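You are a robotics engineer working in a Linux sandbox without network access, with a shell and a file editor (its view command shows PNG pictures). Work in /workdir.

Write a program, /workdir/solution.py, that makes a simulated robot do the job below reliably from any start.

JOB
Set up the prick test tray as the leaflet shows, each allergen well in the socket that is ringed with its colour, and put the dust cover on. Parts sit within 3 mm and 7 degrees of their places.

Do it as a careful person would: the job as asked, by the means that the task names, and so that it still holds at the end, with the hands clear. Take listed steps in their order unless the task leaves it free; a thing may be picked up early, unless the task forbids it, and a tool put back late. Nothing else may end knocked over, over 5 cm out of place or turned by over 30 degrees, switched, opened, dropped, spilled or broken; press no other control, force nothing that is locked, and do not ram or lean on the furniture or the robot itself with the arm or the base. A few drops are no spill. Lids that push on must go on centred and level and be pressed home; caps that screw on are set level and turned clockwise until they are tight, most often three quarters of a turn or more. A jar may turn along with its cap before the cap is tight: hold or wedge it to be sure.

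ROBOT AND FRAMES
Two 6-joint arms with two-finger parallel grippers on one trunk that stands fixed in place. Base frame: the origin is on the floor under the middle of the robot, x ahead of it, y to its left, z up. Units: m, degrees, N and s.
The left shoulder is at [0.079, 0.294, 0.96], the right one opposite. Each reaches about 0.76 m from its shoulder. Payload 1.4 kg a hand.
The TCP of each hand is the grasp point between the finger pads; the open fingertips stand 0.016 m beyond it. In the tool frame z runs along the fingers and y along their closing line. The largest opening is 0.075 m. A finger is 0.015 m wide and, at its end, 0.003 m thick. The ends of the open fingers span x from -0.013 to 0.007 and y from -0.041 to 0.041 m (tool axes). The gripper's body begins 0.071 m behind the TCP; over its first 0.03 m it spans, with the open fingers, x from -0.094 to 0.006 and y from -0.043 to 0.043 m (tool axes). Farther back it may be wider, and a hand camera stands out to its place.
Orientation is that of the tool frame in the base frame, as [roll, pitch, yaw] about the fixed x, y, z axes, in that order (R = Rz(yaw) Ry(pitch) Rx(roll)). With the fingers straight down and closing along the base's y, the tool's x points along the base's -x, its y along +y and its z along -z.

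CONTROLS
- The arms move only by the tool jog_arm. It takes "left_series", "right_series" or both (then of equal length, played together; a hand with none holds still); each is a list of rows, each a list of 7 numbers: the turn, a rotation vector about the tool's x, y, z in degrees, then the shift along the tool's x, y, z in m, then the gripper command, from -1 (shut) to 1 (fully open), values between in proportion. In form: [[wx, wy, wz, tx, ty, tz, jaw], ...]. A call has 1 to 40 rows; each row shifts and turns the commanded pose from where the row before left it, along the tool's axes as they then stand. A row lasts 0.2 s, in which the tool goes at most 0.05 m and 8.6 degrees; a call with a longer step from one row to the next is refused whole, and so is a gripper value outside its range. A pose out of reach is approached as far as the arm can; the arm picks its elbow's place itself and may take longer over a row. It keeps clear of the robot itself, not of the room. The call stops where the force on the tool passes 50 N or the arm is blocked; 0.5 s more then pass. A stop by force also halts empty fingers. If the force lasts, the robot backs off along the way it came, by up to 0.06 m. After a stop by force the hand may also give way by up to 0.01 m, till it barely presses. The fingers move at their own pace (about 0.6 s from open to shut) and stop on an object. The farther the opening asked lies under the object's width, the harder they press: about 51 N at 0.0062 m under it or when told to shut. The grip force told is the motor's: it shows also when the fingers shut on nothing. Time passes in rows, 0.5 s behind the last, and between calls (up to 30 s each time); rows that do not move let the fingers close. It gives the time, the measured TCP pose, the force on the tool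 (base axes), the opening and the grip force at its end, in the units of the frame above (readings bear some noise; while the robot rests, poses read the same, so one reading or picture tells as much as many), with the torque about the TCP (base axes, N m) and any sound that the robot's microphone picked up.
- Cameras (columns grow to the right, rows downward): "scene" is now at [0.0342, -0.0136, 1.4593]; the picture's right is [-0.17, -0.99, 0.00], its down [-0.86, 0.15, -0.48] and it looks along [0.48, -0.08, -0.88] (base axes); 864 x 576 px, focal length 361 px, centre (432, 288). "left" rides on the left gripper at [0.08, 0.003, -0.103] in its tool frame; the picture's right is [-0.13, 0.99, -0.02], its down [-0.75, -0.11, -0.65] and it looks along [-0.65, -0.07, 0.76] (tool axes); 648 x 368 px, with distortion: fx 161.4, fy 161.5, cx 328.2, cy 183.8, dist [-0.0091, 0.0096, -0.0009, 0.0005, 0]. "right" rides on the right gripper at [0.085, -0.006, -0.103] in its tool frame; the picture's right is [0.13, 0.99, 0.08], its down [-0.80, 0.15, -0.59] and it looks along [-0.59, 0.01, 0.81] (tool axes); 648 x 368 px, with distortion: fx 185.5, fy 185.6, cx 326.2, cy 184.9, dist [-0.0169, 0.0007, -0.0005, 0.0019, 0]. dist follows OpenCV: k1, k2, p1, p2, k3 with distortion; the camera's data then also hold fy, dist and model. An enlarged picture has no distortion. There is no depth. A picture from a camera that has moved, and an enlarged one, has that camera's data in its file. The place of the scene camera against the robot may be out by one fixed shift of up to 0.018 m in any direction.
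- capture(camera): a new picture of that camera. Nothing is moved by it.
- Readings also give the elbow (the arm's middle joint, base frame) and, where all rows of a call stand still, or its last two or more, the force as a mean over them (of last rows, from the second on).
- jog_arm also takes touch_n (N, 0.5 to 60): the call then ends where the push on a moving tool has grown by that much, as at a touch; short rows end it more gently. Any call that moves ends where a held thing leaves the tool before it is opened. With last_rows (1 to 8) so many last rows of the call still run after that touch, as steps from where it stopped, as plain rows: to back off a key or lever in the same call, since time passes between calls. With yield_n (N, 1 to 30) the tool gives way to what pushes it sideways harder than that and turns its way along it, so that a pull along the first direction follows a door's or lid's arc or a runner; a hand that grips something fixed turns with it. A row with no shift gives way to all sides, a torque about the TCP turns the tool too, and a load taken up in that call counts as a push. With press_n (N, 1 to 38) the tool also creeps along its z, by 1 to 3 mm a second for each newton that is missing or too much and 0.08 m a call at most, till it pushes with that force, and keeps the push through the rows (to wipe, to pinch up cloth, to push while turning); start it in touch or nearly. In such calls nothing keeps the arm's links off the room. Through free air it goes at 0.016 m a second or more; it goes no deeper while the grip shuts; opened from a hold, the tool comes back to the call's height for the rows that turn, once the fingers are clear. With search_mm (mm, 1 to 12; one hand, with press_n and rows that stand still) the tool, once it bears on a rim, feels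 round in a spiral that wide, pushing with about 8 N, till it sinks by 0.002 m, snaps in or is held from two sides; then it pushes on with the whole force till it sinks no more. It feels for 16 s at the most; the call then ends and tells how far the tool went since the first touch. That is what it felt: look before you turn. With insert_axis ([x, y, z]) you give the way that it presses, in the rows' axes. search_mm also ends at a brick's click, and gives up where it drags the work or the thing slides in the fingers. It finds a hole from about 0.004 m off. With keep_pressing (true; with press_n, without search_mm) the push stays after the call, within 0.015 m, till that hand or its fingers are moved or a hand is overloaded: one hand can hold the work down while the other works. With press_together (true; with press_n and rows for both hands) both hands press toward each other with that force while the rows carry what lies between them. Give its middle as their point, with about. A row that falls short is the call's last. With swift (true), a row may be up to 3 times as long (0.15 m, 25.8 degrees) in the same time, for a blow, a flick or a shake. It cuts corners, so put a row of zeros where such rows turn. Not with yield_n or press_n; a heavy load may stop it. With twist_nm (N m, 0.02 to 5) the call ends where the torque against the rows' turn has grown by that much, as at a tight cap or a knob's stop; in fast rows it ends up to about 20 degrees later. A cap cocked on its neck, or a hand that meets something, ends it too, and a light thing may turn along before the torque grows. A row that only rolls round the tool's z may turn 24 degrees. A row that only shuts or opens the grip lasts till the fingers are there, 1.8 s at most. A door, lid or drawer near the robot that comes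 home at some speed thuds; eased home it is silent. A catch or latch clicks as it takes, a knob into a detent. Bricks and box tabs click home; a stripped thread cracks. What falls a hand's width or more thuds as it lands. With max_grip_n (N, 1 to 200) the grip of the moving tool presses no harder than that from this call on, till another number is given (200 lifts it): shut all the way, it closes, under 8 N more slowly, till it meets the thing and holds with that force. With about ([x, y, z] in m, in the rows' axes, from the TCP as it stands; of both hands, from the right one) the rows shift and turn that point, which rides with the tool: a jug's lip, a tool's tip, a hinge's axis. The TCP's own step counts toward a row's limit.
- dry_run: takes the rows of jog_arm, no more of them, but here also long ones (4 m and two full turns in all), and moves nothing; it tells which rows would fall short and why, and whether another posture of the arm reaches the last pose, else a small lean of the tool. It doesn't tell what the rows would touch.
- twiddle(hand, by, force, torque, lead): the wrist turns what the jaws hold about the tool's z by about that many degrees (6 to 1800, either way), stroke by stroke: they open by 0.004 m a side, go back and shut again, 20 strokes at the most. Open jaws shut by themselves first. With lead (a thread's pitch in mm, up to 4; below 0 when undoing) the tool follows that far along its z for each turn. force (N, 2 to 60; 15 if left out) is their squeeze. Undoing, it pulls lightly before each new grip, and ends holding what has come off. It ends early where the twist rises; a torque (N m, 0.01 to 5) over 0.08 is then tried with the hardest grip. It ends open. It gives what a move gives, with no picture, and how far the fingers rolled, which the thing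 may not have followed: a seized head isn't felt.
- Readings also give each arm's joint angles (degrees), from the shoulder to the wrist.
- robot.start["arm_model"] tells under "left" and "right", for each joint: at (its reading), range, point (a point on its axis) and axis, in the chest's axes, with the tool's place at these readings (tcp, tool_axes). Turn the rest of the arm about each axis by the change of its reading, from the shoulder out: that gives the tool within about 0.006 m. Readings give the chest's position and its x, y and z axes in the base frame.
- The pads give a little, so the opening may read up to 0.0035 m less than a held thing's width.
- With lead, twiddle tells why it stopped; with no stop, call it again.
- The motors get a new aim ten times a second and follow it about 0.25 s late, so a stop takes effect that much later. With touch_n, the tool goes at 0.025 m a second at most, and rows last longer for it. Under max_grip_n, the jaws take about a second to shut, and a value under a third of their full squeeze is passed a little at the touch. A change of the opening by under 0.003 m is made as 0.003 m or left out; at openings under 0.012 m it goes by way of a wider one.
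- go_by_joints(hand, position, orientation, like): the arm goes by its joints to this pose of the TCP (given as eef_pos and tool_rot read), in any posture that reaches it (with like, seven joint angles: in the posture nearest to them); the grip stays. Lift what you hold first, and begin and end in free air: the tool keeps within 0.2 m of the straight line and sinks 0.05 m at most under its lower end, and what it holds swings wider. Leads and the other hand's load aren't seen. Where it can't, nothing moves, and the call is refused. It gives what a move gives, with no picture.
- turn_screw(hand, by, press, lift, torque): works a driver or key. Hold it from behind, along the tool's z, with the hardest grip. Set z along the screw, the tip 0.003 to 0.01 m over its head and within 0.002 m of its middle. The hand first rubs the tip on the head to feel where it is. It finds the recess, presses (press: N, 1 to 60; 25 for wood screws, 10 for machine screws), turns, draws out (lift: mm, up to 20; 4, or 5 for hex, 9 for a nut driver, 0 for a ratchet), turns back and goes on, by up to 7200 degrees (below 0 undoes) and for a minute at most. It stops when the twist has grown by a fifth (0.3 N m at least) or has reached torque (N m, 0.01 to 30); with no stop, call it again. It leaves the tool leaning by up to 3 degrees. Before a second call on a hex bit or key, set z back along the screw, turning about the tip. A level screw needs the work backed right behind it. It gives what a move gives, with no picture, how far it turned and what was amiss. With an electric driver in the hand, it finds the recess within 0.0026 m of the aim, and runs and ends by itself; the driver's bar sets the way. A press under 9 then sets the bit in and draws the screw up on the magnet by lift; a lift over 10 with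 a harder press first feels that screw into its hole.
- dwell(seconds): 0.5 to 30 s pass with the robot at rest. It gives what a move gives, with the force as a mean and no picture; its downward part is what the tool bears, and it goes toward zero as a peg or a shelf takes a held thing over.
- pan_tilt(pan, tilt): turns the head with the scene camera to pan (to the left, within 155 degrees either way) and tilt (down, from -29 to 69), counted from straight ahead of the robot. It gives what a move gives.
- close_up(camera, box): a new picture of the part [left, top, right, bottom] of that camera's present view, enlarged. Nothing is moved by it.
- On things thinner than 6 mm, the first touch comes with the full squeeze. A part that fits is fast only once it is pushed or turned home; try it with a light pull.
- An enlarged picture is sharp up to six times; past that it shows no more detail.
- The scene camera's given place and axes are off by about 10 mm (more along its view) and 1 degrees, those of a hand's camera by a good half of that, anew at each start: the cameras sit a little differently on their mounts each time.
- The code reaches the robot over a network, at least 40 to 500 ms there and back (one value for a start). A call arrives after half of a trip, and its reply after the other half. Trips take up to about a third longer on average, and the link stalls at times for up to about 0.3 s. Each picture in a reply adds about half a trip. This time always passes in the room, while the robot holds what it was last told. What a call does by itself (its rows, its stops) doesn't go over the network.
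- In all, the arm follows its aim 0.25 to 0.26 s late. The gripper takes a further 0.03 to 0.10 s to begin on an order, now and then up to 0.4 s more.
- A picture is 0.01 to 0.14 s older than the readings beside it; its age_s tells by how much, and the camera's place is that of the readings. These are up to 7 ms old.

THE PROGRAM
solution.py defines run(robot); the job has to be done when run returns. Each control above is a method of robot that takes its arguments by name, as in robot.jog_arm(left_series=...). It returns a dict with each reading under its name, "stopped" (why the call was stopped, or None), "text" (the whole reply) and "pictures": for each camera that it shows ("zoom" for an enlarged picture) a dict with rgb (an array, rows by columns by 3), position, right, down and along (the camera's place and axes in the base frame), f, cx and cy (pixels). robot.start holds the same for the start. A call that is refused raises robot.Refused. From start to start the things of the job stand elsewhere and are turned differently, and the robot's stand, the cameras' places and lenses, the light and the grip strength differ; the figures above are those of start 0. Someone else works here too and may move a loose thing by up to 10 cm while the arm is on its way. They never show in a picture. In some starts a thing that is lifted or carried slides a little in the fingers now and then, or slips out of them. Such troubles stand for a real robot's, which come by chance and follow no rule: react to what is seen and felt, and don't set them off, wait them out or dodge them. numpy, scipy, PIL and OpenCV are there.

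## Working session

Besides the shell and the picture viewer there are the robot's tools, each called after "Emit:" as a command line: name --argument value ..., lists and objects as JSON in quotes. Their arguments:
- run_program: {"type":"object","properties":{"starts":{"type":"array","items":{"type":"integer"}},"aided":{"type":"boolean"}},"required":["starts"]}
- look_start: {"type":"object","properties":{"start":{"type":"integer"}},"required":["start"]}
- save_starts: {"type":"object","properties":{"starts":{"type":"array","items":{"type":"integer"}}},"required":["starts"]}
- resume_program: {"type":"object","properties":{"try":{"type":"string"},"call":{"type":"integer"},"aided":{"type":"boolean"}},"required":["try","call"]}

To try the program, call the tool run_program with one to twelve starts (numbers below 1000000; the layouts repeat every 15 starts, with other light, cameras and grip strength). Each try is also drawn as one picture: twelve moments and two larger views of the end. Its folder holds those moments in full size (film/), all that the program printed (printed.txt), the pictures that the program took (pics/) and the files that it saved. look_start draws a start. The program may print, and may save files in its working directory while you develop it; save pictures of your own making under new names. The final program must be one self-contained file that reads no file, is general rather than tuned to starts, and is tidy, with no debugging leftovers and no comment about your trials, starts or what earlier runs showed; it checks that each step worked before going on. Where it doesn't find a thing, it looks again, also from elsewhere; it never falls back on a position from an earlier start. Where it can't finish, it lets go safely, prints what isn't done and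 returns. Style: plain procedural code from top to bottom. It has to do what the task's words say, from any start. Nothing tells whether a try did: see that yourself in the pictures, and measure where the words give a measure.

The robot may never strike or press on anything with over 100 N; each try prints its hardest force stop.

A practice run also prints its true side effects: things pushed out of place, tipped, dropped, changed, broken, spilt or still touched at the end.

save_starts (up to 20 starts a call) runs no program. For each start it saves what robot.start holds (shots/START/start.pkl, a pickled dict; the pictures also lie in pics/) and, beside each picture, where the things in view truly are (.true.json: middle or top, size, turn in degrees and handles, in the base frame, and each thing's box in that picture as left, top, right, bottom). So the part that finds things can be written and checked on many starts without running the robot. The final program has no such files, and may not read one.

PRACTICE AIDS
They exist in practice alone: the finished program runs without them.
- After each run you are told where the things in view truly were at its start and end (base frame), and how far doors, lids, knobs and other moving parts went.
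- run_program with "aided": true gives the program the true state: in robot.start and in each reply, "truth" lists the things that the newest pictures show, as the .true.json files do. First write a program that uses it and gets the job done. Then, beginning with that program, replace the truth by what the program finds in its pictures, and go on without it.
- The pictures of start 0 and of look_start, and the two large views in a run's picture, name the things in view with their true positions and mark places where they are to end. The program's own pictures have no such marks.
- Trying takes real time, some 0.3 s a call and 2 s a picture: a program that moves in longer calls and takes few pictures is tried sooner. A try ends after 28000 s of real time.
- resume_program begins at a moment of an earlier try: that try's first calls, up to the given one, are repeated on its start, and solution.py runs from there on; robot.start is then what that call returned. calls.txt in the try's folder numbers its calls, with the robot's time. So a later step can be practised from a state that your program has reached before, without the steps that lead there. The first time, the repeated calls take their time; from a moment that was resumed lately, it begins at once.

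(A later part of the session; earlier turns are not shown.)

```bash
cd /workdir; cat src/60_calibrate.py src/75_sight.py
```

```text
# ---------------------------------------------------------------- measuring the arms' errors

FINGERTIP = np.array([6.4, 38.9, 15.5]) * MM


def hand_view(cell, arm, pts, border):
    """A close-up from the hand's camera of the points and a border round them."""
    eye = true_tool(arm) @ arm["eye"]
    around = np.vstack([pts + way * border for way in spokes(8) @ eye[:3, :3].T])
    return make_view(enlarged(cell, arm["side"], eye, around), eye, arm["balance"])


def corners_of(part, place=None):
    return apply(part["pose"] if place is None else place, np.vstack(part["corners"]))


def sees(arm, tools, pts):
    """From which tool poses the points are in the hand camera's picture and clear of the fingers."""
    seen = swept(np.linalg.inv(tools @ arm["eye"]), pts)
    across, down = np.moveaxis(seen[..., :2] / np.maximum(seen[..., 2:], 0.01), -1, 0)
    clear = (down < -0.05) | (np.abs(across) > 0.5 + down)
    return ((np.abs(across) < 1.3) & (np.abs(down) < 0.8)).all(1) & (clear.mean(1) > 0.85)


def viewpoints(cell, arm, heights, count):
    """Tool poses high over the mat, as unlike as can be, from which the hand's camera sees the whole tray."""
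    tray, mat, rng = cell["tray"], cell["mat"], np.random.default_rng(0)
    draws = rng.uniform((-130, -20, -0.2, -0.28, 0.13), (130, 45, 0.14, 0.28, 0.2), (5000, 5))
    tools = np.array([mat["pose"] @ tool_pose(yaw, lean, pos) for yaw, lean, *pos in draws])
    tools = tools[joint_margin(joints_for(arm, tools)) > 14]
    away = (tools @ arm["eye"])[:, :3, 3] - tray["pose"][:3, 3]
    good = sees(arm, tools, corners_of(tray)) & (unit(away)[:, 2] > 0.6)
    good[good] = clearance(heights, swept(tools[good], hand_points(arm, FULL_GAP))) == len(MARGINS)
    tools, joints = tools[good], joints_for(arm, tools[good]) * (2, 1.5, 1, 1, 1.5, 0.7)
    middles = (np.linalg.inv(tools @ arm["eye"]) @ tray["pose"])[:, :3, 3]
    chosen = [np.argmin(np.linalg.norm(middles - (0, -0.09, 0.22), axis=1))]
    while len(chosen) < count:
        chosen.append(np.argmax(np.linalg.norm(joints[:, None] - joints[chosen], axis=2).min(1)))
    tour = [chosen.pop(0)]
    while chosen:
        tour.append(chosen.pop(np.argmin(np.linalg.norm(joints[chosen] - joints[tour[-1]], axis=1))))
    return tools[tour]


def sight_tray(cell, arm, rough):
    """The tray's pose as the hand's camera sees it, or None. With rough, it may be far from where it is expected."""
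    tray = cell["tray"]
    view = hand_view(cell, arm, corners_of(tray), 0.05 if rough else 0.02)
    way = unit(tray["pose"][:3, 3] - view["eye"][:3, 3])
    steps = range(-3, 4) if rough else range(-1, 2)
    guesses = [shift(*way * depth * 0.011) @ tray["pose"] @ spin(yaw * 2.5) for depth in steps for yaw in steps]
    blockers = hand_solids(arm, arm["gap"], true_tool(arm))
    place, score = locate([view], tray, guesses, blockers, 0.07 if rough else 0.03, [8, 8, 8, 30, 30, 30],
                          tries=4, grain=2 * MM)
    place, score = refine([view], tray, place, blockers, [8, 8, 8, 30, 30, 30])
    if score < 0.5:
        return None
    if rough:
        arm["balance"] = arm["balance"] * white_balance(view, tray, place)
    seen = inv(view["eye"]) @ place
    return dict(joints=arm["joints"], loads=gravity_loads(arm, arm["joints"]), play=arm["play"],
                seen=pose(seen[:3, :3], seen[:3, 3] / tray["mm"]))


def fit_errors(cell, sightings):
    """Finds the arms' errors, the tray's place and the kit's size that make all sightings agree."""
    tray = cell["tray"]
    data = [(cell["arms"][side], *(np.array([s[key] for s in seen]) for key in ("joints", "loads", "play", "seen")))
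            for side, seen in sightings.items() if seen]

    def misfit(x):
        out = [x[5:], (x[:5] - cell["first_guess"]) / (0.015, 0.015, 0.015, 1.0, 0.025)]
        for (arm, joints, loads, play, seen), errors in zip(data, x[5:].reshape(len(data), -1) * ERROR_SIZES):
            seen = seen.copy()
            seen[:, :3, 3] *= x[4] * MM
            miss = inv(shift(*x[:3]) @ spin(x[3])) @ camera_at(arm, joints, loads, play, errors) @ seen
            out += [miss[:, :3, 3].ravel() / MM, np.degrees(turn_vec(miss)).ravel() / 0.25]
        return np.concatenate(out)

    x = np.concatenate([cell["first_guess"]] + [np.zeros(len(ERROR_SIZES))] * len(data))
    x = least_squares(misfit, x, x_scale="jac").x
    for (arm, *_), errors in zip(data, x[5:].reshape(len(data), -1) * ERROR_SIZES):
        arm["errors"] = errors
    set_tray(cell, x[4], shift(*x[:3]) @ spin(x[3]), tray["colour"])


def set_tray(cell, scale, place, colours):
    cell["scale"], cell["tray"] = scale, make_part("tray", scale, place, colours)
    cell["mat"] = make_part("mat", scale, place @ shift(*np.array([-60, -15, -22.3]) * scale * MM))
    cell["rack"] = make_part("rack", scale, place @ shift(*np.array([-60, -155, 3.7]) * scale * MM))


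def find_tray(cell):
    robot = cell["robot"]
    for pan, tilt in ((0, 60), (20, 55), (-20, 55)):
        robot.pan_tilt(pan=pan, tilt=tilt)
        pic = robot.capture(camera="scene")["pictures"]["scene"]
        eye = camera_pose(pic)
        _, scale, place = spot_tray(make_view(pic, eye))
        tray = make_part("tray", scale, place)
        pic = enlarged(cell, "scene", eye, corners_of(tray))
        place, score = locate([make_view(pic, eye)], tray, [place @ spin(a) for a in (0, -2, 2)], [], 0.04,
                              [1, 1, 3, 20, 20, 30], grain=1.5 * MM)
        if score > 0.5:
            tray["pose"], cell["balance"] = place, white_balance(make_view(pic, eye), tray, place)
            colours = ring_colours(make_view(pic, eye, cell["balance"]), tray)
            ratio = (eye[2, 3] - BENCH_GUESS) / (eye[2, 3] - place[2, 3])
            middle, yaw = eye[:3, 3] + (place[:3, 3] - eye[:3, 3]) * ratio, heading(place[:, 0])
            set_tray(cell, scale * ratio, shift(*middle) @ spin(yaw), colours)
            cell.update(eye=eye, first_guess=np.r_[middle, yaw, scale * ratio])
            return
    raise Mishap("the tray was not found")


def fingertip_shift(arm, pics):
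    """How far the open fingertips lie from where the camera's data put them; None if the pictures don't tell.

    The pictures have different backgrounds, so what is dark in all of them is finger."""
    view = make_view(pics[0], arm["mount"])
    light = cv2.GaussianBlur(np.max([p["rgb"].max(2) / np.percentile(p["rgb"], 85) for p in pics], axis=0), (0, 0), 1)
    tips, ways = FINGERTIP * [(1, 1, 1), (1, -1, 1)], []
    for tip in tips:
        ahead = unit(np.cross(tip - arm["mount"][:3, 3], (0, -1, 0)))
        along, across = np.meshgrid(np.arange(12, -20, -0.1), np.arange(-14, 14, 0.1), indexing="ij")
        pts = tip + (along[..., None] * ahead + across[..., None] * (0, 1, 0)) * MM
        patch = sample(light, project(view, pts))
        dark = (patch < np.percentile(patch, (4, 60)).mean()).astype(np.uint8)
        _, labels, stats, _ = cv2.connectedComponentsWithStats(cv2.morphologyEx(dark, cv2.MORPH_OPEN, np.ones((7, 7))))
        if len(stats) < 2:
            return None
        finger = labels == 1 + np.argmax(stats[1:, cv2.CC_STAT_AREA])
        end = finger & (along > along[finger].max() - 1.5)
        if along[end].max() > 11 or np.ptp(across[end]) > 6:
            return None
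        ways.append(unit(pts[end].mean(0) - arm["mount"][:3, 3]))
    ranges = np.linalg.lstsq(np.c_[ways[0], -ways[1]], tips[0] - tips[1], rcond=None)[0]
    return arm["mount"][:3, 3] + ranges @ ways / 2 - tips.mean(0)


def place_scene_camera(cell, pic):
    """Corrects the scene camera's pose by the tray, whose place the arms have measured."""
    tray, view = cell["tray"], make_view(pic, cell["eye"], cell["balance"])
    eye, (*middle, yaw, scale) = view["eye"][:3, 3], cell["first_guess"]
    guess = shift(*eye + (middle - eye) * cell["scale"] / scale) @ spin(yaw)
    place, _ = refine([view], tray, guess, [], [3, 3, 3, 20, 20, 20], reach=4 * MM)
    cell["eye"] = tray["pose"] @ inv(place) @ view["eye"]


def calibrate(cell):
    """Measures the errors of both arms and all cameras by looking at the tray from many sides."""
    tray_pic = enlarged(cell, "scene", cell["eye"], corners_of(cell["tray"]))
    sightings = {side: [] for side in SIDES}
    for side, arm in cell["arms"].items():
        heights, pics, shifts = height_map(cell, [], 0.105), [], []
        for tool in viewpoints(cell, arm, heights, 9):
            travel(cell, arm, tool, heights)
            sighting = sight_tray(cell, arm, len(sightings[side]) < 3)
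            if sighting:
                sightings[side].append(sighting)
                fit_errors(cell, sightings)
            if len(shifts) < 2 or np.linalg.norm(shifts[-1] - shifts[-2]) > 0.7 * MM:
                pics.append(enlarged(cell, side, arm["mount"], block_corners(0.007, 0, 0.012, 0.052, 0, 0.016)))
                found = fingertip_shift(arm, pics)
                shifts += [] if found is None else [found]
        if len(sightings[side]) < 5 or not shifts:
            raise Mishap(f"the {side} arm could not be measured")
        arm["eye"] = shift(*-shifts[-1]) @ arm["mount"]
        park(cell, arm)
    place_scene_camera(cell, tray_pic)


# ---------------------------------------------------------------- looking from close by

# The turns about z, y and x by which a part that has fallen may lie askew.
ASKEW = dict(well=(range(0, 360, 18), [0], [4, 25, 45, 60, 75, 90, 105, 120, 135, 155, 176]),
             plate=(range(-24, 25, 4), [-6, 0, 6], [-14, -7, 0, 7, 14]),
             applicator=(range(0, 360, 15), [-25, 0, 25], [0, 20, 45, 70, 90, 110]),
             cover=(range(-24, 25, 4), [-6, 0, 6], [-21, -14, -7, 0, 7, 14, 21]))


def hand_blockers(cell, arm, *without):
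    return hand_solids(arm, arm["gap"], true_tool(arm)) + solids_of(known_parts(cell, *without), opaque=True)


def assembly(cell):
    """The tray and what sits in it, as one shape."""
    tray = cell["tray"]
    edges, solids = [tray["edges"]], list(tray["solids"])
    for part in [p for p in cell["parts"] if p["seated"] and p["kind"] != "cover"]:
        local, rows = inv(tray["pose"]) @ part["pose"], part["edges"].copy()
        rows[:, :12] = (rows[:, :12].reshape(-1, 3) @ local[:3, :3].T).reshape(-1, 12)
        rows[:, :3] += local[:3, 3]
        edges.append(rows)
        solids += [placed(planes, local) for planes in part["solids"]]
    return dict(tray, edges=np.vstack(edges), solids=solids)


def tray_drift(cell, view, blockers):
    """The small move from the tray's known pose to where this view shows it; none if it shows too little."""
    base = assembly(cell)
    place, score = locate([view], base, [base["pose"]], blockers, 0.008, [0.15, 0.15, 0.4, 3, 3, 1.5])
    return place @ inv(base["pose"]) if score > 0.3 else np.eye(4)


def sight_resting(cell, arm, part, place, askew=False):
    """The pose of a resting part near this place, by a close-up from the hand; None if it is not there.

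    With askew, it may be farther off and turned any way."""
    kind, reach = part["kind"], 0.045 if askew else 0.02
    view, blockers = hand_view(cell, arm, corners_of(part, place), reach), hand_blockers(cell, arm, part)
    if askew:
        turns = [spin(heading(place[:, 0]) + yaw) @ spin(pitch, (0, 1, 0)) @ spin(roll, (1, 0, 0))
                 for yaw, pitch, roll in itertools.product(*ASKEW[kind])]
    else:
        turns = [spin(k * SEARCH[kind]["yaw"] * 0.7) @ place for k in (0, -1, 1)]
        turns += [place @ END_OVER_END] * (kind == "well")
    guesses = [at_height(view, pose(t[:3, :3], place[:3, 3]), place[2, 3] + k * 0.28 * reach)
               for t in turns for k in (0, -1, 1)]
    starts = (t for t in slide(view, part, guesses, blockers, reach, SEARCH[kind]["grain"] * MM if askew else MM, 2)
              if not is_another(cell, view, part, t))
    lean = 6 if askew or tilt_of(place) > 1 else 0.5
    slack, fits = [lean, lean, 0.1 if kind == "well" and lean < 1 else 10, 8, 8, 5], []
    for start in itertools.islice(starts, 16 if askew else 6):
        start = refine([view], part, start, blockers, slack, reach=2.5 * SEARCH[kind]["grain"] * MM)[0]
        fits.append(judged(view, part, start, blockers, slack))
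    fits = [fit for fit in fits if kind != "well" or fit[0][2, 3] > floor_under(cell, fit[0][:3, 3]) - 5 * MM]
    best = max(fits, key=lambda fit: likeness(cell, part, fit), default=None)
    if best is None or likeness(cell, part, best) < (0.45 if askew else 0.35):
        return None
    return open_end_up(view, part, best[0]) if kind == "well" and end_on(view["eye"], best[0]) > 0.3 else best[0]


def end_on(eye, place):
    """How squarely the eye looks at one end of a well, from 0 to 1."""
    return abs(unit((eye - place)[:3, 3]) @ place[:3, 2])


def open_end_up(view, part, place):
    """The well's pose with z toward its open end. That end shows a dark bore, the other is all of one shade."""
    far, near = sorted([place, place @ END_OVER_END], key=lambda t: (inv(t) @ view["eye"])[2, 3])
    rings = (np.multiply.outer([3.4, 4.4, 5.5, 6.6], spokes(24)) + 19 * UP) * part["mm"]
    shades = np.log(sample(view["rgb"], project(view, apply(near, rings))).sum(2) + 10)
    return near if np.median(np.ptp(shades, axis=0)) > 0.3 else far


def sight_hold(cell, arm, target):
    """Measures in one close-up how the part lies in the fingers and how the tray lies. Gives the tray's drift."""
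    part, tool = arm["held"], true_tool(arm)
    view = hand_view(cell, arm, np.vstack([corners_of(part, t) for t in (tool @ arm["hold"], target)]), 0.02)
    blockers = hand_blockers(cell, arm, part)
    place, score = refine([view], part, tool @ arm["hold"], blockers, [1, 1.5, 1, 1, 0.7, 1], tool[:3, :3])
    widest = 24 if score > 0.5 else 60
    guesses = [tool @ shift(*PAD) @ spin(a, (0, 1, 0)) @ shift(*-PAD) @ arm["hold"]
               for a in range(-widest, widest + 1, 4)]
    slid, rival = locate([view], part, guesses, blockers, 0.012, [3, 8, 3, 4, 1.5, 4], tool[:3, :3])
    place = slid if rival > score + 0.07 else place
    arm["hold"] = inv(tool) @ place
    return tray_drift(cell, view, hand_solids(arm, arm["gap"], tool) + solids_of([dict(part, pose=place)], True))


def sight_seated(cell, arm, part, seat):
    """Whether a close-up shows the part down in this seat, rather than off its middle or caught above it."""
    view, blockers = hand_view(cell, arm, corners_of(part, seat), 0.03), hand_blockers(cell, arm, part)
    hand = hand_solids(arm, arm["gap"], true_tool(arm))
    drift = tray_drift(cell, view, hand + solids_of([dict(part, pose=seat)], True))
    place, score = refine([view], part, drift @ seat, blockers, [2, 2, 3, 1, 1, 0.4])
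    raised = [shift(0, 0, z) @ drift @ seat for z in (0, 0.007, 0.014)]
    other, rival = locate([view], part, raised, blockers, 0.008, [3, 3, 3, 1, 1, 3])
    place, score = (other, rival) if rival > score + 0.1 else (place, score)
    miss = corners_of(part, place) - corners_of(part, drift @ seat)
    good = score > 0.45 and np.linalg.norm(miss.mean(0)[:2]) < 2.5 * MM and np.abs(miss[:, 2]).max() < 4 * MM
    if good and tilt_of(open_end_up(view, part, place) if part["kind"] == "well" else place) < 6:
        part.update(pose=inv(drift) @ place, seated=True, doubtful=False)
    return part["seated"]
```

```bash
cd /workdir; cat src/80_handle.py src/85_find.py src/90_run.py
```

```text
# ---------------------------------------------------------------- taking and putting

# For each kind: how high over its place the hand lines up and how far it reaches into its seat, in millimetres.
HOVER = dict(well=42, plate=42, applicator=45, cover=68)
ENTRY = dict(well=SOCKET_DEPTH, plate=14.7, applicator=21, cover=8.8)
GRIP = dict(well=35, plate=200, applicator=35, cover=200)
ARM_STIFFNESS = 450
RUN_UP = np.radians([0.7, 0.7, 0.7, 1.2, 1.2, 1.2])
DEAD_BAND = np.radians([0, 0.6, 0.6, 0.9, 0, 0])


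def descent(arm, tool, height):
    """The commanded joint angles that take the fingers straight down to the pose, ever more slowly."""
    levels = height * np.linspace(1, 0, 3 + int(np.sqrt(abs(height) / MM))) ** 2
    return joints_for(arm, reading_for(arm, np.array([shift(0, 0, z) @ tool for z in levels]))) + arm["lag"]


def lower(cell, arm, tool):
    """Goes straight down to the pose. Gives the height by which the fingers stay short of it."""
    drive(cell, arm, link_frames(arm, descent(arm, tool, true_tool(arm)[2, 3] - tool[2, 3])[1:])[-1])
    return true_tool(arm)[2, 3] - tool[2, 3]


def lift(cell, arm, height):
    """Goes straight up; each joint is first led across the band in which friction holds it still."""
    line = joints_for(arm, np.array([shift(0, 0, z) @ arm["aim"] for z in height * np.linspace(0, 1, 7) ** 1.5]))
    drive(cell, arm, link_frames(arm, line[1:] + np.clip(line[-1] - line[0], -DEAD_BAND, DEAD_BAND))[-1])


def approach(cell, arm, tool, height, tolerance):
    """Comes down on the pose from that height till the fingers stop within the tolerance.

    Friction holds a joint back by about the same angle whenever it comes from the same side, so each joint
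    gets a run-up, and its lag on one approach is added to its command on the next."""
    for gain in (1, 0.7, 0.6, 0.5):
        line = descent(arm, tool, height)
        side = np.where(line[-1] - line[0] > -0.003, RUN_UP, -RUN_UP)
        drive(cell, arm, link_frames(arm, np.vstack([line[0] - np.outer((0, 1, 1, 0.5, 0.15), side), line]))[-1], 0.015)
        arm["lag"] = arm["lag"] + gain * (line[-1] - arm["joints"] - arm["lag"])
        if np.linalg.norm((true_tool(arm) - tool)[:3, 3] * (1, 1, 0.45)) < tolerance:
            return


def hover_over(cell, arm, tool, height):
    for other in cell["arms"].values():
        if other is not arm:
            park(cell, other)
    travel(cell, arm, shift(0, 0, height + 0.02) @ tool, height_map(cell, known_parts(cell), 0.045))
    approach(cell, arm, shift(0, 0, height) @ tool, 0.02, np.inf)


def take(cell, part, move):
    """Looks at the part from close by and picks it up."""
    arm, grasp, source = move["arm"], move["grasp"], move["source"]
    set_gap(cell, arm, grasp["width"] + move["opening"])
    hover_over(cell, arm, source @ grasp["tool"], 0.04)
    place = sight_resting(cell, arm, part, source)
    if place is None or np.linalg.norm((place - source)[:3, 3]) > 12 * MM or place[:3, 2] @ source[:3, 2] < 0.95:
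        raise Mishap("it does not lie as it was seen")
    approach(cell, arm, place @ grasp["tool"], 0.035, min(1.5 * MM, move["opening"] / 5))
    hold = inv(true_tool(arm)) @ place
    hold[1, 3] = inv(grasp["tool"])[1, 3]
    set_gap(cell, arm, 0, max_grip_n=GRIP[part["kind"]])
    if not -3.5 * MM < arm["gap"] - grasp["width"] < 2 * MM:
        set_gap(cell, arm, grasp["width"] + move["opening"])
        raise Mishap("the fingers did not close on it")
    arm.update(held=part, hold=hold, width=grasp["width"])
    part["pose"] = None
    lift(cell, arm, 0.04)


def check_hold(cell, arm, target):
    """Looks at the held part, which must still lie in the fingers as the move was planned. Gives the tray's drift."""
    drift = sight_hold(cell, arm, target)
    slip = offset(arm["grasp"], inv(arm["hold"]))
    if np.linalg.norm(slip[3:]) > 7 * MM or np.degrees(np.linalg.norm(slip[:3])) > 8:
        raise Mishap("it slid in the fingers")
    return drift


def feel_for_seat(cell, arm):
    """Presses the held well on the rim of its socket and lets the hand feel its way in."""
    down = -true_tool(arm)[2, :3]
    if not drive(cell, arm, [arm["aim"]] * 5, press_n=8, search_mm=4, insert_axis=down.tolist())["stopped"]:
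        arm["aim"] = shift(0, 0, -8 / ARM_STIFFNESS) @ arm["aim"]
        lift(cell, arm, 8 / ARM_STIFFNESS)


def insert(cell, arm, seat, drift):
    """Lines the held part up just over its seat, lowers it, and checks that it went in.

    If it is caught more than once, the aim goes round the middle by a millimetre."""
    part = arm["held"]
    hover, entry = HOVER[part["kind"]] * MM, ENTRY[part["kind"]] * part["mm"]
    aims = [seat, seat] + [shift(*way * MM) @ seat for way in spokes(4)[[0, 2, 1, 3]]]
    for aim in aims:
        for tolerance in np.array([1.3, 1.5, 1.8, 2.2, 3]) * MM:
            over = shift(0, 0, entry + 4 * MM) @ drift @ aim @ inv(arm["hold"])
            approach(cell, arm, over, hover - entry - 4 * MM, 1.1 * MM)
            drift = check_hold(cell, arm, seat)
            miss = corners_of(part, true_tool(arm) @ arm["hold"]) - corners_of(part, drift @ aim)
            if np.linalg.norm(miss[:, :2], axis=1).max() < tolerance:
                break
        else:
            raise Mishap("it could not be lined up with its seat")
        tool = drift @ aim @ inv(arm["hold"])
        sank = all(lower(cell, arm, shift(0, 0, z) @ tool) < short
                   for z, short in ((entry - 8 * MM, 4 * MM), (-2 * MM, 7 * MM)))
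        if not sank and part["kind"] == "well":
            feel_for_seat(cell, arm)
        seen = sight_hold(cell, arm, seat)
        miss = corners_of(part, true_tool(arm) @ arm["hold"]) - corners_of(part, seen @ seat)
        if miss[:, 2].max() < entry / 2:
            return
        lift(cell, arm, entry + 0.012)
    raise Mishap("it did not go into its seat")


def touch_down(cell, arm, place):
    """Lowers the held part to the pose, and on till it bears on something."""
    for depth in np.array([3, 7, 11]) * MM:
        if lower(cell, arm, shift(0, 0, -depth) @ place @ inv(arm["hold"])) > 3 * MM:
            return


def let_go(cell, arm, place):
    part, arm["held"] = arm["held"], None
    part.update(pose=place, doubtful=True)
    set_gap(cell, arm, arm["width"] + PUT_OPENING[part["kind"]])
    lift(cell, arm, 0.04)


def put(cell, part, move):
    """Carries the held part to its seat or to a stopover, lets it go and checks how it sits."""
    arm, target = move["arm"], move["target"]
    arm["grasp"] = move["grasp"]["tool"]
    hover_over(cell, arm, target @ inv(arm["hold"]), HOVER[part["kind"]] * MM)
    drift = check_hold(cell, arm, target)
    if move["final"]:
        insert(cell, arm, target, drift)
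    else:
        touch_down(cell, arm, target)
    let_go(cell, arm, move["rest"])
    part["doubtful"] = not sight_seated(cell, arm, part, target) if move["final"] else tilt_of(move["rest"]) > 1


# ---------------------------------------------------------------- finding a part that is not as expected

# Places in the mat's frame round which the hands' cameras search, in millimetres.
LOOKOUTS = [(-110, 260), (110, 260), (110, 10), (-110, 10), (110, -240), (-110, -240)]


def look_at(cell, part, place, heights_over):
    """Takes a hand to where its camera has a clear view of the part at this pose. Gives that arm, or None."""
    pts, (low, high) = corners_of(part, place), heights_over
    top = np.r_[place[:2, 3], pts[:, 2].max()]
    draws = cell["chance"].uniform((-150, -15, -0.7 * high, -0.6 * high, low), (150, 45, 0.5 * high, 0.6 * high, high),
                                   (800, 5))
    tools = np.array([tool_pose(yaw, lean, top + pos) for yaw, lean, *pos in draws])
    heights, others = height_map(cell, known_parts(cell), 0.045), solids_of(known_parts(cell, part))
    options = [(np.inf, None, None)]
    for arm in cell["arms"].values():
        good = tools[sees(arm, tools, pts)]
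        for tool, cost in zip(good, tool_costs(cell, arm, good, arm["gap"], heights)):
            eye = tool @ arm["eye"]
            away = (eye - place)[:3, 3]
            cost += 20 * (hidden(eye[:3, 3], pts, others, -MM).mean() + np.linalg.norm(away)) - 6 * unit(away)[2]
            options.append((cost + arm["parked"] - 8 * min(end_on(eye, place), 0.6), arm, tool))
    _, arm, tool = min(options, key=lambda option: option[0])
    if arm:
        hover_over(cell, arm, tool, 0)
    return arm


def inspect(cell, part, place):
    """Whether a close look finds the part near this place. Notes how it lies, or that it sits in its seat."""
    part["pose"] = place
    for _ in range(3):
        arm = look_at(cell, part, part["pose"], (0.05, 0.12))
        part["pose"] = arm and sight_resting(cell, arm, part, part["pose"], askew=True)
        if part["pose"] is None:
            return False
        if part["kind"] != "well" or end_on(true_tool(arm) @ arm["eye"], part["pose"]) > 0.3:
            break
    place, part["pose"] = part["pose"], None
    sunk = floor_under(cell, place[:3, 3]) + RESTS[part["kind"]][-1][1] * part["mm"] - place[2, 3]
    part.update(pose=shift(0, 0, sunk if 0 < sunk < 0.008 and tilt_of(place) > 45 else 0) @ place, doubtful=False)
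    for seat in seats_of(cell, part):
        if np.linalg.norm((seat - place)[:3, 3]) < 0.012 and tilt_of(place) < 12:
            sight_seated(cell, arm, part, seat)
    return True


def searches(cell, part):
    """Views from above, each with its area: by the scene camera, ever wider, and then by the hands' cameras."""
    for border in (0.08, 0.2):
        yield overview(cell, border)
    for x, y in LOOKOUTS:
        middle = cell["mat"]["pose"] @ shift(x * MM, y * MM, 0)
        arm = look_at(cell, part, middle, (0.17, 0.22))
        if arm:
            area = area_round(middle[None, :3, 3], 0.15)
            yield mosaic(cell, arm["side"], true_tool(arm) @ arm["eye"], arm["balance"], area, 0.16), area


def find(cell, part):
    """Whether the part is found, where it was last believed to be or at a promising place in one of the searches."""
    if part["pose"] is not None and inspect(cell, part, part["pose"]):
        return True
    tried = []
    for view, area in searches(cell, part):
        finds = [(promise(cell, part, fit), fit[0]) for fit in candidates(cell, view, part["kind"], area)
                 if all(np.linalg.norm((fit[0] - t)[:2, 3]) > 0.015 for t in tried)]
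        for worth, place in sorted(finds, key=lambda item: -item[0])[:2]:
            if worth > 0.4:
                tried.append(place)
                if inspect(cell, part, place):
                    return True
    return False


# ---------------------------------------------------------------- the job

def name_of(part):
    return f"{part['colour']} well" if part["kind"] == "well" else part["kind"]


def attempt(cell, action, *arguments):
    """Runs the action and gives its result. If it goes wrong, tells why and gives None."""
    try:
        return action(cell, *arguments)
    except (Mishap, cell["robot"].Refused) as trouble:
        print(f"{cell['doing']}: {trouble}")
        return None


def advance(cell, part):
    """Brings the part one move nearer to its seat. Gives whether there is a further move to try."""
    arm = holder(cell)
    if arm:
        move = plan_move(cell, part) or plan_set_down(cell, arm)
    elif (part["pose"] is None or part["doubtful"]) and (not find(cell, part) or part["seated"]):
        move = None
    else:
        move = plan_move(cell, part) or plan_move(cell, part, TIGHT_OPENING)
        part["doubtful"] = True
        if move:
            take(cell, part, move)
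    if move:
        put(cell, part, move)
    return bool(move) and not part["seated"]


def rise(cell):
    for arm in cell["arms"].values():
        if not arm["parked"]:
            lift(cell, arm, 0.04)


def empty_hand(cell, arm):
    """Puts what the hand holds on a free place of the mat, or else straight down."""
    move = plan_set_down(cell, arm)
    if move:
        attempt(cell, hover_over, arm, move["target"] @ inv(arm["hold"]), 0.04)
    if arm["held"]:
        attempt(cell, touch_down, arm, landing(cell, arm["held"], true_tool(arm) @ arm["hold"]))
    if arm["held"]:
        let_go(cell, arm, true_tool(arm) @ arm["hold"])


def seat_part(cell, part):
    cell["doing"] = name_of(part)
    for _ in range(8):
        more = attempt(cell, advance, part)
        if more is None:
            attempt(cell, rise)
        elif not more:
            break
    if holder(cell):
        attempt(cell, empty_hand, holder(cell))


def do_step(cell, parts):
    """Seats the parts of one step of the leaflet. Gives whether a look from above then shows them all in place."""
    for _ in range(3):
        for part in parts:
            if not part["seated"]:
                seat_part(cell, part)
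        attempt(cell, survey, parts)
        if all(part["seated"] for part in parts):
            return True
    return False


def get_ready(cell):
    """Measures the robot and finds the kit. Gives the leaflet's steps, each with its parts."""
    for arm in cell["arms"].values():
        park(cell, arm)
    find_tray(cell)
    calibrate(cell)
    wells = [make_part("well", cell["scale"], None, colour) for colour in cell["tray"]["colour"]]
    plate, *applicators, cover = (make_part(kind, cell["scale"], None)
                                  for kind in ["plate"] + ["applicator"] * 5 + ["cover"])
    cell["parts"] = [*wells, plate, *applicators, cover]
    survey(cell)
    if plate["pose"] is not None:
        cell["obstacles"] = [make_part("spacers", cell["scale"], plate["pose"])]
    return {"back row": wells[:5], "front row": wells[5:], "guide plate": [plate], "applicators": applicators,
            "dust cover": [cover]}


def run(robot):
    cell = dict(robot=robot, lenses=robot.start["pictures"], arms={side: make_arm(robot.start, side) for side in SIDES},
                parts=[], obstacles=[], leaflet=180, chance=np.random.default_rng(0), doing="getting ready")
    steps = attempt(cell, get_ready) or attempt(cell, get_ready)
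    left = list(steps or ["the whole job"])
    while steps and left and do_step(cell, steps[left[0]]):
        left.pop(0)
    for arm in cell["arms"].values():
        attempt(cell, park, arm)
    if steps and left:
        print("Not seated:", ", ".join(name_of(part) for part in steps[left[0]] if not part["seated"]))
    print("Not done: " + ", ".join(left) if left else "The tray is set up and covered.")
```

```bash
cd /workdir; cat dev/hooks.py; head -70 runs/018_start0/log.txt | cut -c1-200
```

```text
# ======== development hooks
import pickle, time, traceback, copy
_L = dict(calls=[], snaps=[], lines=[], n=0)
np.set_printoptions(precision=1, suppress=True, linewidth=220)
def _dump():
    open('log.txt', 'w').write('\n'.join(_L['lines']) + '\n'); pickle.dump(_L, open('log.pkl', 'wb'))
def _note(*a):
    _L['lines'].append('%4d ' % _L['n'] + ' '.join(('%.2f' % x) if isinstance(x, (float, np.floating)) else str(x) for x in a))
def _strip(r):
    r = dict(r); r['pictures'] = {k: {a: b for a, b in p.items() if a != 'rgb'} for k, p in (r.get('pictures') or {}).items()}
    return r
class _Proxy:
    def __init__(s, robot): s._r = robot; s.start = robot.start; s.Refused = robot.Refused
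    def __getattr__(s, name):
        def f(**k):
            _L['n'] += 1
            if _L['n'] > _L.get('limit', 850): raise SystemError('call limit')
            try: r = getattr(s._r, name)(**k)
            except s.Refused as e:
                _L['calls'].append((name, k, None)); _note('REFUSED', name, str(e)[:200]); raise
            _L['calls'].append((name, k, _strip(r)))
            if r.get('stopped') and 'it sank' not in r['stopped']: _note('STOP', str(r['stopped'])[:150])
            for ln in r['text'].split('\n'):
                if any(w in ln.lower() for w in ('sound', 'thud', 'click')): _note('SOUND', ln[:150])
            return r
        return f
def _o(a, b):
    d = offset(a, b); return np.r_[d[3:] * 1000, np.degrees(d[:3])]
def _tp(T):
    y = T[:3, 1]; psi = heading(y) - 90; f = spin(psi)[:3, 0]
    return '%d/%d' % (wrapped(psi), round(np.degrees(np.arctan2(T[:3, 2] @ f, -T[2, 2]))))
def _nm(p): return (p['colour'] if p['kind'] == 'well' else p['kind'])
def _wrap(name, before=None, after=None, snap=False):
    if name not in globals(): return
    f = globals()[name]
    def g(*a, **k):
        if snap and not _L.get('replay'):
            c = a[0]; keep = {q: c.pop(q) for q in ('robot', 'lenses', 'first_view', 'last_view') if q in c}; b = list(a)
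            _L['snaps'].append((_L['n'], name, __import__('zlib').compress(pickle.dumps((b, k)), 1))); c.update(keep)
        ctx = before(*a, **k) if before else None
        t = time.process_time(); r = f(*a, **k); _L['dt'] = time.process_time() - t
        if after:
            try: after(r, ctx, *a, **k)
            except Exception as e: _note('hook', name, repr(e))
        return r
    globals()[name] = g
_S = []
def _F(arm):
    for n, k, r in _L['calls'][::-1]:
        if r and arm['side'] + '_force' in r: return np.array(r[arm['side'] + '_force'])
def _sc():
    d = {}
    for k, s in _S: d[k] = max(d.get(k, 0), s)
    return ' '.join('%s=%.2f' % (k[:4], s) for k, s in d.items())
_wrap('refine', after=lambda r, c, views, part, *a, **k: _S.append((part['kind'], r[1])))
_clear = lambda *a, **k: _S.clear()
_wrap('calibrate', after=lambda r, c, cell: _note('cal scale', cell['scale'], cell['tray']['pose'][:3, 3] * 1000, list(cell['tray']['colour']) == list(WELL_COLOURS), [(a['mount'] - a['eye'])[:3, 3] * 1000 for a in cell['arms'].values()]))
_wrap('survey', snap=True, before=lambda cell, *a, **k: [p['pose'] for p in cell['parts']], after=lambda r, c, cell, *a, **k: _note('survey', _L['dt'], [(_nm(p)[:4], None if p['pose'] is None else str((p['pose'][:3, 3] * 1000).round()) + 't%d' % round(tilt_of(p['pose']))) for p, o in zip(cell['parts'], c) if p['pose'] is not o or o is None]))
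def _mv(m): return 'NOPLAN' if m is None else '%s %s>%s w%d c%.1f %s' % (m['arm']['side'], 'held' if m.get('source') is None else _tp(m['source'] @ m['grasp']['tool']), _tp(m['target'] @ m['grasp']['tool']), m['grasp']['width'] * 1000, m['grasp']['cost'], '' if m['final'] else 'stopover t%d' % round(tilt_of(m['target'])))
def _clock(): return [r['clock'] for n, k, r in _L['calls'] if r and 'clock' in r][-1]
def _truth(p, t):
    nm = dict(well='well', plate='plate', applicator='applicator', cover='cover')[p['kind']]
    for n, k, r in _L['calls'][::-1][:1]:
        c = [x for x in (r or {}).get('truth') or [] if nm in x['name'] and 'centre' in x]
        if c:
            x = min(c, key=lambda x: np.linalg.norm(x['centre'] - t[:3, 3])); return 'TRUE %s t%s' % ((np.array(x['centre']) * 1000).round(), x.get('tilt'))
    return ''
_wrap('plan_move', snap=True, after=lambda m, c, cell, p, *a, **k: _note('==', _nm(p), _mv(m), _L['dt'], 't=%d' % _clock()))
_wrap('plan_set_down', snap=True, after=lambda m, c, cell, arm: _note('== SETDOWN', _mv(m), _L['dt']))
_wrap('candidates', after=lambda r, c, cell, view, kind, area: len(_L['calls']) > 70 and _note('  candidates', kind, len(r), _L['dt']))
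_wrap('approach', before=lambda *a, **k: _L['n'], after=lambda r, n, cell, arm, tool, *a, **k: _note('  approach x%d' % (_L['n'] - n), _o(tool, true_tool(arm)), 'F', _F(arm)))
_wrap('lower', after=lambda r, n, cell, arm, tool, *a, **k: _note('  lower', _o(tool, true_tool(arm)), 'F', _F(arm)))
_wrap('lift', before=lambda cell, arm, *a, **k: true_tool(arm), after=lambda r, t, cell, arm, *a, **k: _note('  lift', _o(t, true_tool(arm)), 'gap', arm['gap'] * 1000))
_wrap('set_gap', after=lambda r, n, cell, arm, gap, **k: gap == 0 and _note('  grip', arm['gap'] * 1000, 'F', _F(arm)))
_wrap('sight_resting', snap=True, before=_clear, after=lambda r, c, cell, arm, part, place, askew=False: _note('  INSPECT' if askew else '  resting', _sc(), None if r is None else _o(place, r), *([] if not askew else [arm['side'], (place if r is None else r)[:3, 3] * 1000, 't%d' % tilt_of(place if r is None else r), _truth(part, place if r is None else r)])))

_wrap('sight_hold', snap=True, before=lambda cell, arm, *a: (_S.clear(), arm['hold'])[1], after=lambda r, h, cell, arm, target, *a: _note('  hold', _sc(), 'dhold', _o(h, arm['hold']), 'drift', None if r is None else _o(target, r @ target), 'miss', _o((np.eye(4) if r is None else r) @ target, true_tool(arm) @ arm['hold'])))
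_wrap('sight_seated', snap=True, before=_clear, after=lambda r, c, cell, arm, part, target, *a: _note('  seated' if r else '  NOT SEATED', _sc(), _o(target, part['pose'])))
_wrap('feel_for_seat', before=lambda cell, arm, *a: (true_tool(arm), [r['clock'] for n, k, r in _L['calls'] if r and 'clock' in r][-1]), after=lambda r, c, cell, arm, *a: _note('  FEEL', _o(c[0], true_tool(arm)), _F(arm), 't', _L['calls'][-1][2]['clock'] - c[1], ''))
_print = print
def print(*a): _note('PRINT', *a)
_wrap('inspect', snap=True); _wrap('take', snap=True); _wrap('put', snap=True); _wrap('find', snap=True); _wrap('overview', snap=True)
_wrap('seat_part', after=lambda *a: _dump())
_run = run
def run(robot):
    t = time.time(); _L['start'] = _strip(robot.start)
    try: _run(_Proxy(robot))
    except Exception: _note(traceback.format_exc()); _print(traceback.format_exc()[-200:])
    _dump()
    _print([l[11:60] for l in _L['lines'] if 'PRINT' in l][:8], 'calls', _L['n'], 'real', round(time.time() - t), 'cpu', round(time.process_time()), 'MB', __import__('resource').getrusage(0).ru_maxrss >> 10)
  50 cal scale 0.96 [515.1 -26.6 768.5] True [array([  7.4,   0.9, -10.5]), array([-0. , -3.8, -1.9])]
  56 survey 24.46 [('red', '[524. 119. 765.]t0'), ('brow', '[ 296. -129.  757.]t0'), ('gree', '[267.  42. 757.]t0'), ('oran', '[415. 153. 765.]t0'), ('blac', '[479. 162. 765.]t0'), ('whit', '[542. 287
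  56 == red left 0/20>-84/20 w19 c0.1  0.10 t=86
  59   approach x1 [ 3.7  0.7  6.   0.1 -0.8  0.6] F [-0.6 -0.2  1. ]
  60   resting well=0.00 None
  60 PRINT red well: it does not lie as it was seen
  61   lift [-3.7  1.4 33.   0.4  0.7 -0.3] gap 33.10
  63   approach x1 [ 2.7 -0.1 11.7  0.2 -0.8  0.2] F [-0.3 -0.2  0.1]
  64   INSPECT well=0.27 None left [524.4 119.4 765.4] t0 TRUE [495. 148. 762.] t0
  72   candidates well 69 9.89
  74   approach x1 [ 1.3 -0.   6.1  0.2 -0.5  0.4] F [ 0.4 -0.2  0. ]
  75   INSPECT well=0.83 [   3.5   -1.8    0.7   19.2  126.2 -126.6] left [451.3 125.5 757.5] t90 TRUE [463. 115. 753.] t90
  75 == red left -98/-6>0/42 w36 c2.1 stopover t90 5.33 t=158
  78   approach x1 [ 1.1 -0.9  5.   0.3 -0.4  0. ] F [-1.1 -0.1 -0.2]
  79   resting well=0.87 [ 0.1  4.4  0.9 -3.6  1.9 -0.4]
  80   approach x1 [-0.2  0.5 -0.7 -0.3  0.4  0.2] F [-1.7  0.7  1.7]
  81   grip 35.40 F [-0.5  0.   0.2]
  82   lift [-2.6 -0.1 36.9  0.4  0.5 -0.3] gap 35.40
  84   approach x1 [ 3.8 -2.8 12.1 -1.  -1.   0.5] F [-0.2  0.2 -1. ]
  85   hold well=0.80 tray=0.70 dhold [-1.1  0.1 -0.5  0.   0.   0. ] drift [ 1.4  0.2  3.8 -0.2  0.   0.3] miss [ 3.  -2.9 51.6 -0.8 -1.   0.2]
  86   lower [ 0.8  0.2  8.2  0.1  0.1 -0. ] F [-2.   1.5  3.2]
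  88   lift [-4.   3.6 24.1  0.9  0.8 -0.3] gap 44.40
  90   approach x1 [ 0.4 -0.  12.5 -0.5 -0.1  0.3] F [0.4 0.2 0.4]
  91   INSPECT well=0.81 [  0.6  -1.1   4.2   0.3 -90.   -0.4] left [ 352.7 -186.2  760.6] t90 TRUE [ 363. -189.  753.] t91
  91 == red right -90/-30>72/53 w19 c2.3 stopover t7 5.33 t=206
  96   approach x1 [-1.3  1.8  2.9  0.6  0.   0.3] F [ 0.2 -0.7 -0.2]
  97   resting well=0.75 [ 4.1  4.9 -5.  -0.  -6.6 -0.1]
 101   approach x4 [-0.4  0.1  3.2  0.8  0.2 -0.5] F [-2.6 -7.3 12.6]
 102   grip 18.20 F [-3.7 -4.5  9. ]
 103   lift [ 1.4  0.8 30.3 -1.7 -1.1  0.5] gap 18.20
 105   approach x1 [ 1.  -1.4 -1.9 -1.   0.   0.5] F [-1.7 -0.8  0.7]
 106   hold well=0.65 dhold [ 0.8  0.2  0.8  0.  -0.2 -0. ] drift [0. 0. 0. 0. 0. 0.] miss [ 0.8 -1.5 38.8 -0.8 -0.1  0.5]
 107   lower [-1.9  0.2  3.9  0.2 -0.3  0.1] F [-2.1 -4.9  5.9]
 109   lift [ 0.5  0.9 39.4 -0.2  0.2  0.1] gap 27.10
 109 == red left 24/20>-84/20 w19 c0.1  0.10 t=268
 114   approach x1 [ 1.6  0.7  2.8  0.3 -0.8  0.1] F [0.  0.7 0.5]
 115   resting well=0.80 [-1.4 -4.   1.5  0.3 -0.2 10.5]
 116   approach x1 [ 0.5 -0.4  0.2  0.1  0.   0.1] F [-0.3  0.   0.4]
 117   grip 17.90 F [-0.5  0.1  2. ]
 118   lift [-2.7  3.  37.   0.5  0.3 -0.5] gap 17.90
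 120   approach x1 [-0.5 -1.   4.5  0.3  0.3  0.3] F [-0.9 -0.1  0. ]
 121   hold well=0.77 tray=0.45 dhold [ 1.5  0.1  0.9 -0.4 -0.4  0.1] drift [ 9.2 -1.   0.8  0.  -0.   0. ] miss [-9.9  1.2 44.3 -0.1 -0.1  0.3]
 123   approach x2 [-0.   0.4 -0.8  0.1 -0.1 -0. ] F [ 1.7  0.  -1. ]
 124   hold well=0.81 tray=0.32 dhold [ 0.   0.  -0.  -0.1  0.1  0. ] drift [ 8.4 -1.1  2.1 -0.  -0.  -0. ] miss [ 0.9  0.5 17.2  0.3 -0.2  0. ]
 125   lower [ 1.7 -0.4  6.2 -0.  -0.4  0. ] F [-0.4 -0.3  0.3]
 127   lift [ 0.3 -0.2  0.2  0.   0.1  0.3] gap 17.90
 127   FEEL [  3.3  -3.6 -17.   -0.2  -0.6   0.3] [ 1.9 -1.2 -0.8] t 20.80 
 128   hold well=0.82 tray=0.28 dhold [ 0.  -0.  -0.2 -0.1 -0.3  0. ] drift [0. 0. 0. 0. 0. 0.] miss [13.8 -5.1 -1.2 -0.6 -1.2  0.4]
 130   lift [-1.5 -0.5 40.3 -0.1 -0.  -0.2] gap 26.90
 131   NOT SEATED tray=0.27 well=0.29 [ 0.   0.   0.   0.   0.  93.6]
 133   approach x1 [-0.8 -3.7  9.1 -0.5 -0.5 -0.2] F [-0.9 -0.8  1.6]
 134   INSPECT well=0.79 [ 2.   1.4  5.6  0.7  0.6 36. ] left [524.4  46.  777. ] t0 TRUE [535.  30. 767.] t0
 135   seated tray=0.86 well=0.76 [ 0.4 -0.3  0.1 -0.2 -0.8  0. ]
 135 == brown left -143/30>-84/30 w19 c0.3  0.09 t=343
 138   approach x1 [-1.6  0.1  3.8 -0.  -0.2  0.1] F [ 0.3 -0.6  1.1]
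 139   resting well=0.84 [ -0.5  -4.4   2.8  -0.4   0.3 -10.5]
 140   approach x1 [-0.2  0.5 -0.7  0.1  0.2 -0.3] F [-1.  -0.4  0.5]
 141   grip 17.70 F [-0.4  0.9  0.6]
 142   lift [-0.3  3.8 34.4  0.6  0.3  0.4] gap 17.70
 144   approach x1 [ 2.5 -4.  15.5 -0.5 -1.3  0.2] F [0.4 0.6 0.7]
 145   hold well=0.76 tray=0.29 dhold [ 2.2  0.  -5.1 -0.2 -0.1  0.1] drift [0. 0. 0. 0. 0. 0.] miss [ 2.5  0.3 60.8 -0.6 -1.6  0.2]
 146   approach x1 [-0.2  0.1  0.8  0.1  0.1 -0.1] F [-0.5 -0.3 -0.1]
 147   hold well=0.75 tray=0.25 dhold [ 0.1 -0.  -0.2  0.  -0.1 -0. ] drift [0. 0. 0. 0. 0. 0.] miss [-0.2  0.3 20.2 -0.   0.1 -0.1]
 148   lower [ 4.4 -2.9 10.4 -1.  -1.3 -0.1] F [1.2 0.7 5. ]
 150   lift [-8.5  4.9 -4.8  1.6  2.3  0.2] gap 17.50
 150   FEEL [-11.2   0.1  -7.1  -2.2  -3.3  -0.6] [-2.8  0.4  2.5] t 19.80 
 151   hold well=0.86 tray=0.83 dhold [ 0.  -0.  -0.3  0.1 -0.1 -0. ] drift [ 6.9 -6.6 -5.  -0.2 -0.  -0.2] miss [-12.4   3.1  15.8  -3.2  -4.5  -0.4]
 152   lift [-15.4   8.2  12.2   2.5   4.7   0.5] gap 17.50
 156   approach x4 [-0.6 -0.  -1.6  0.1  0.2 -0.1] F [ 3.2 -0.7  5.5]
 157   hold well=0.79 tray=0.16 dhold [-0.   0.  -0.2 -0.2 -0.   0.1] drift [0. 0. 0. 0. 0. 0.] miss [-0.6  0.1 17.9  0.1 -0.1 -0.1]
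```

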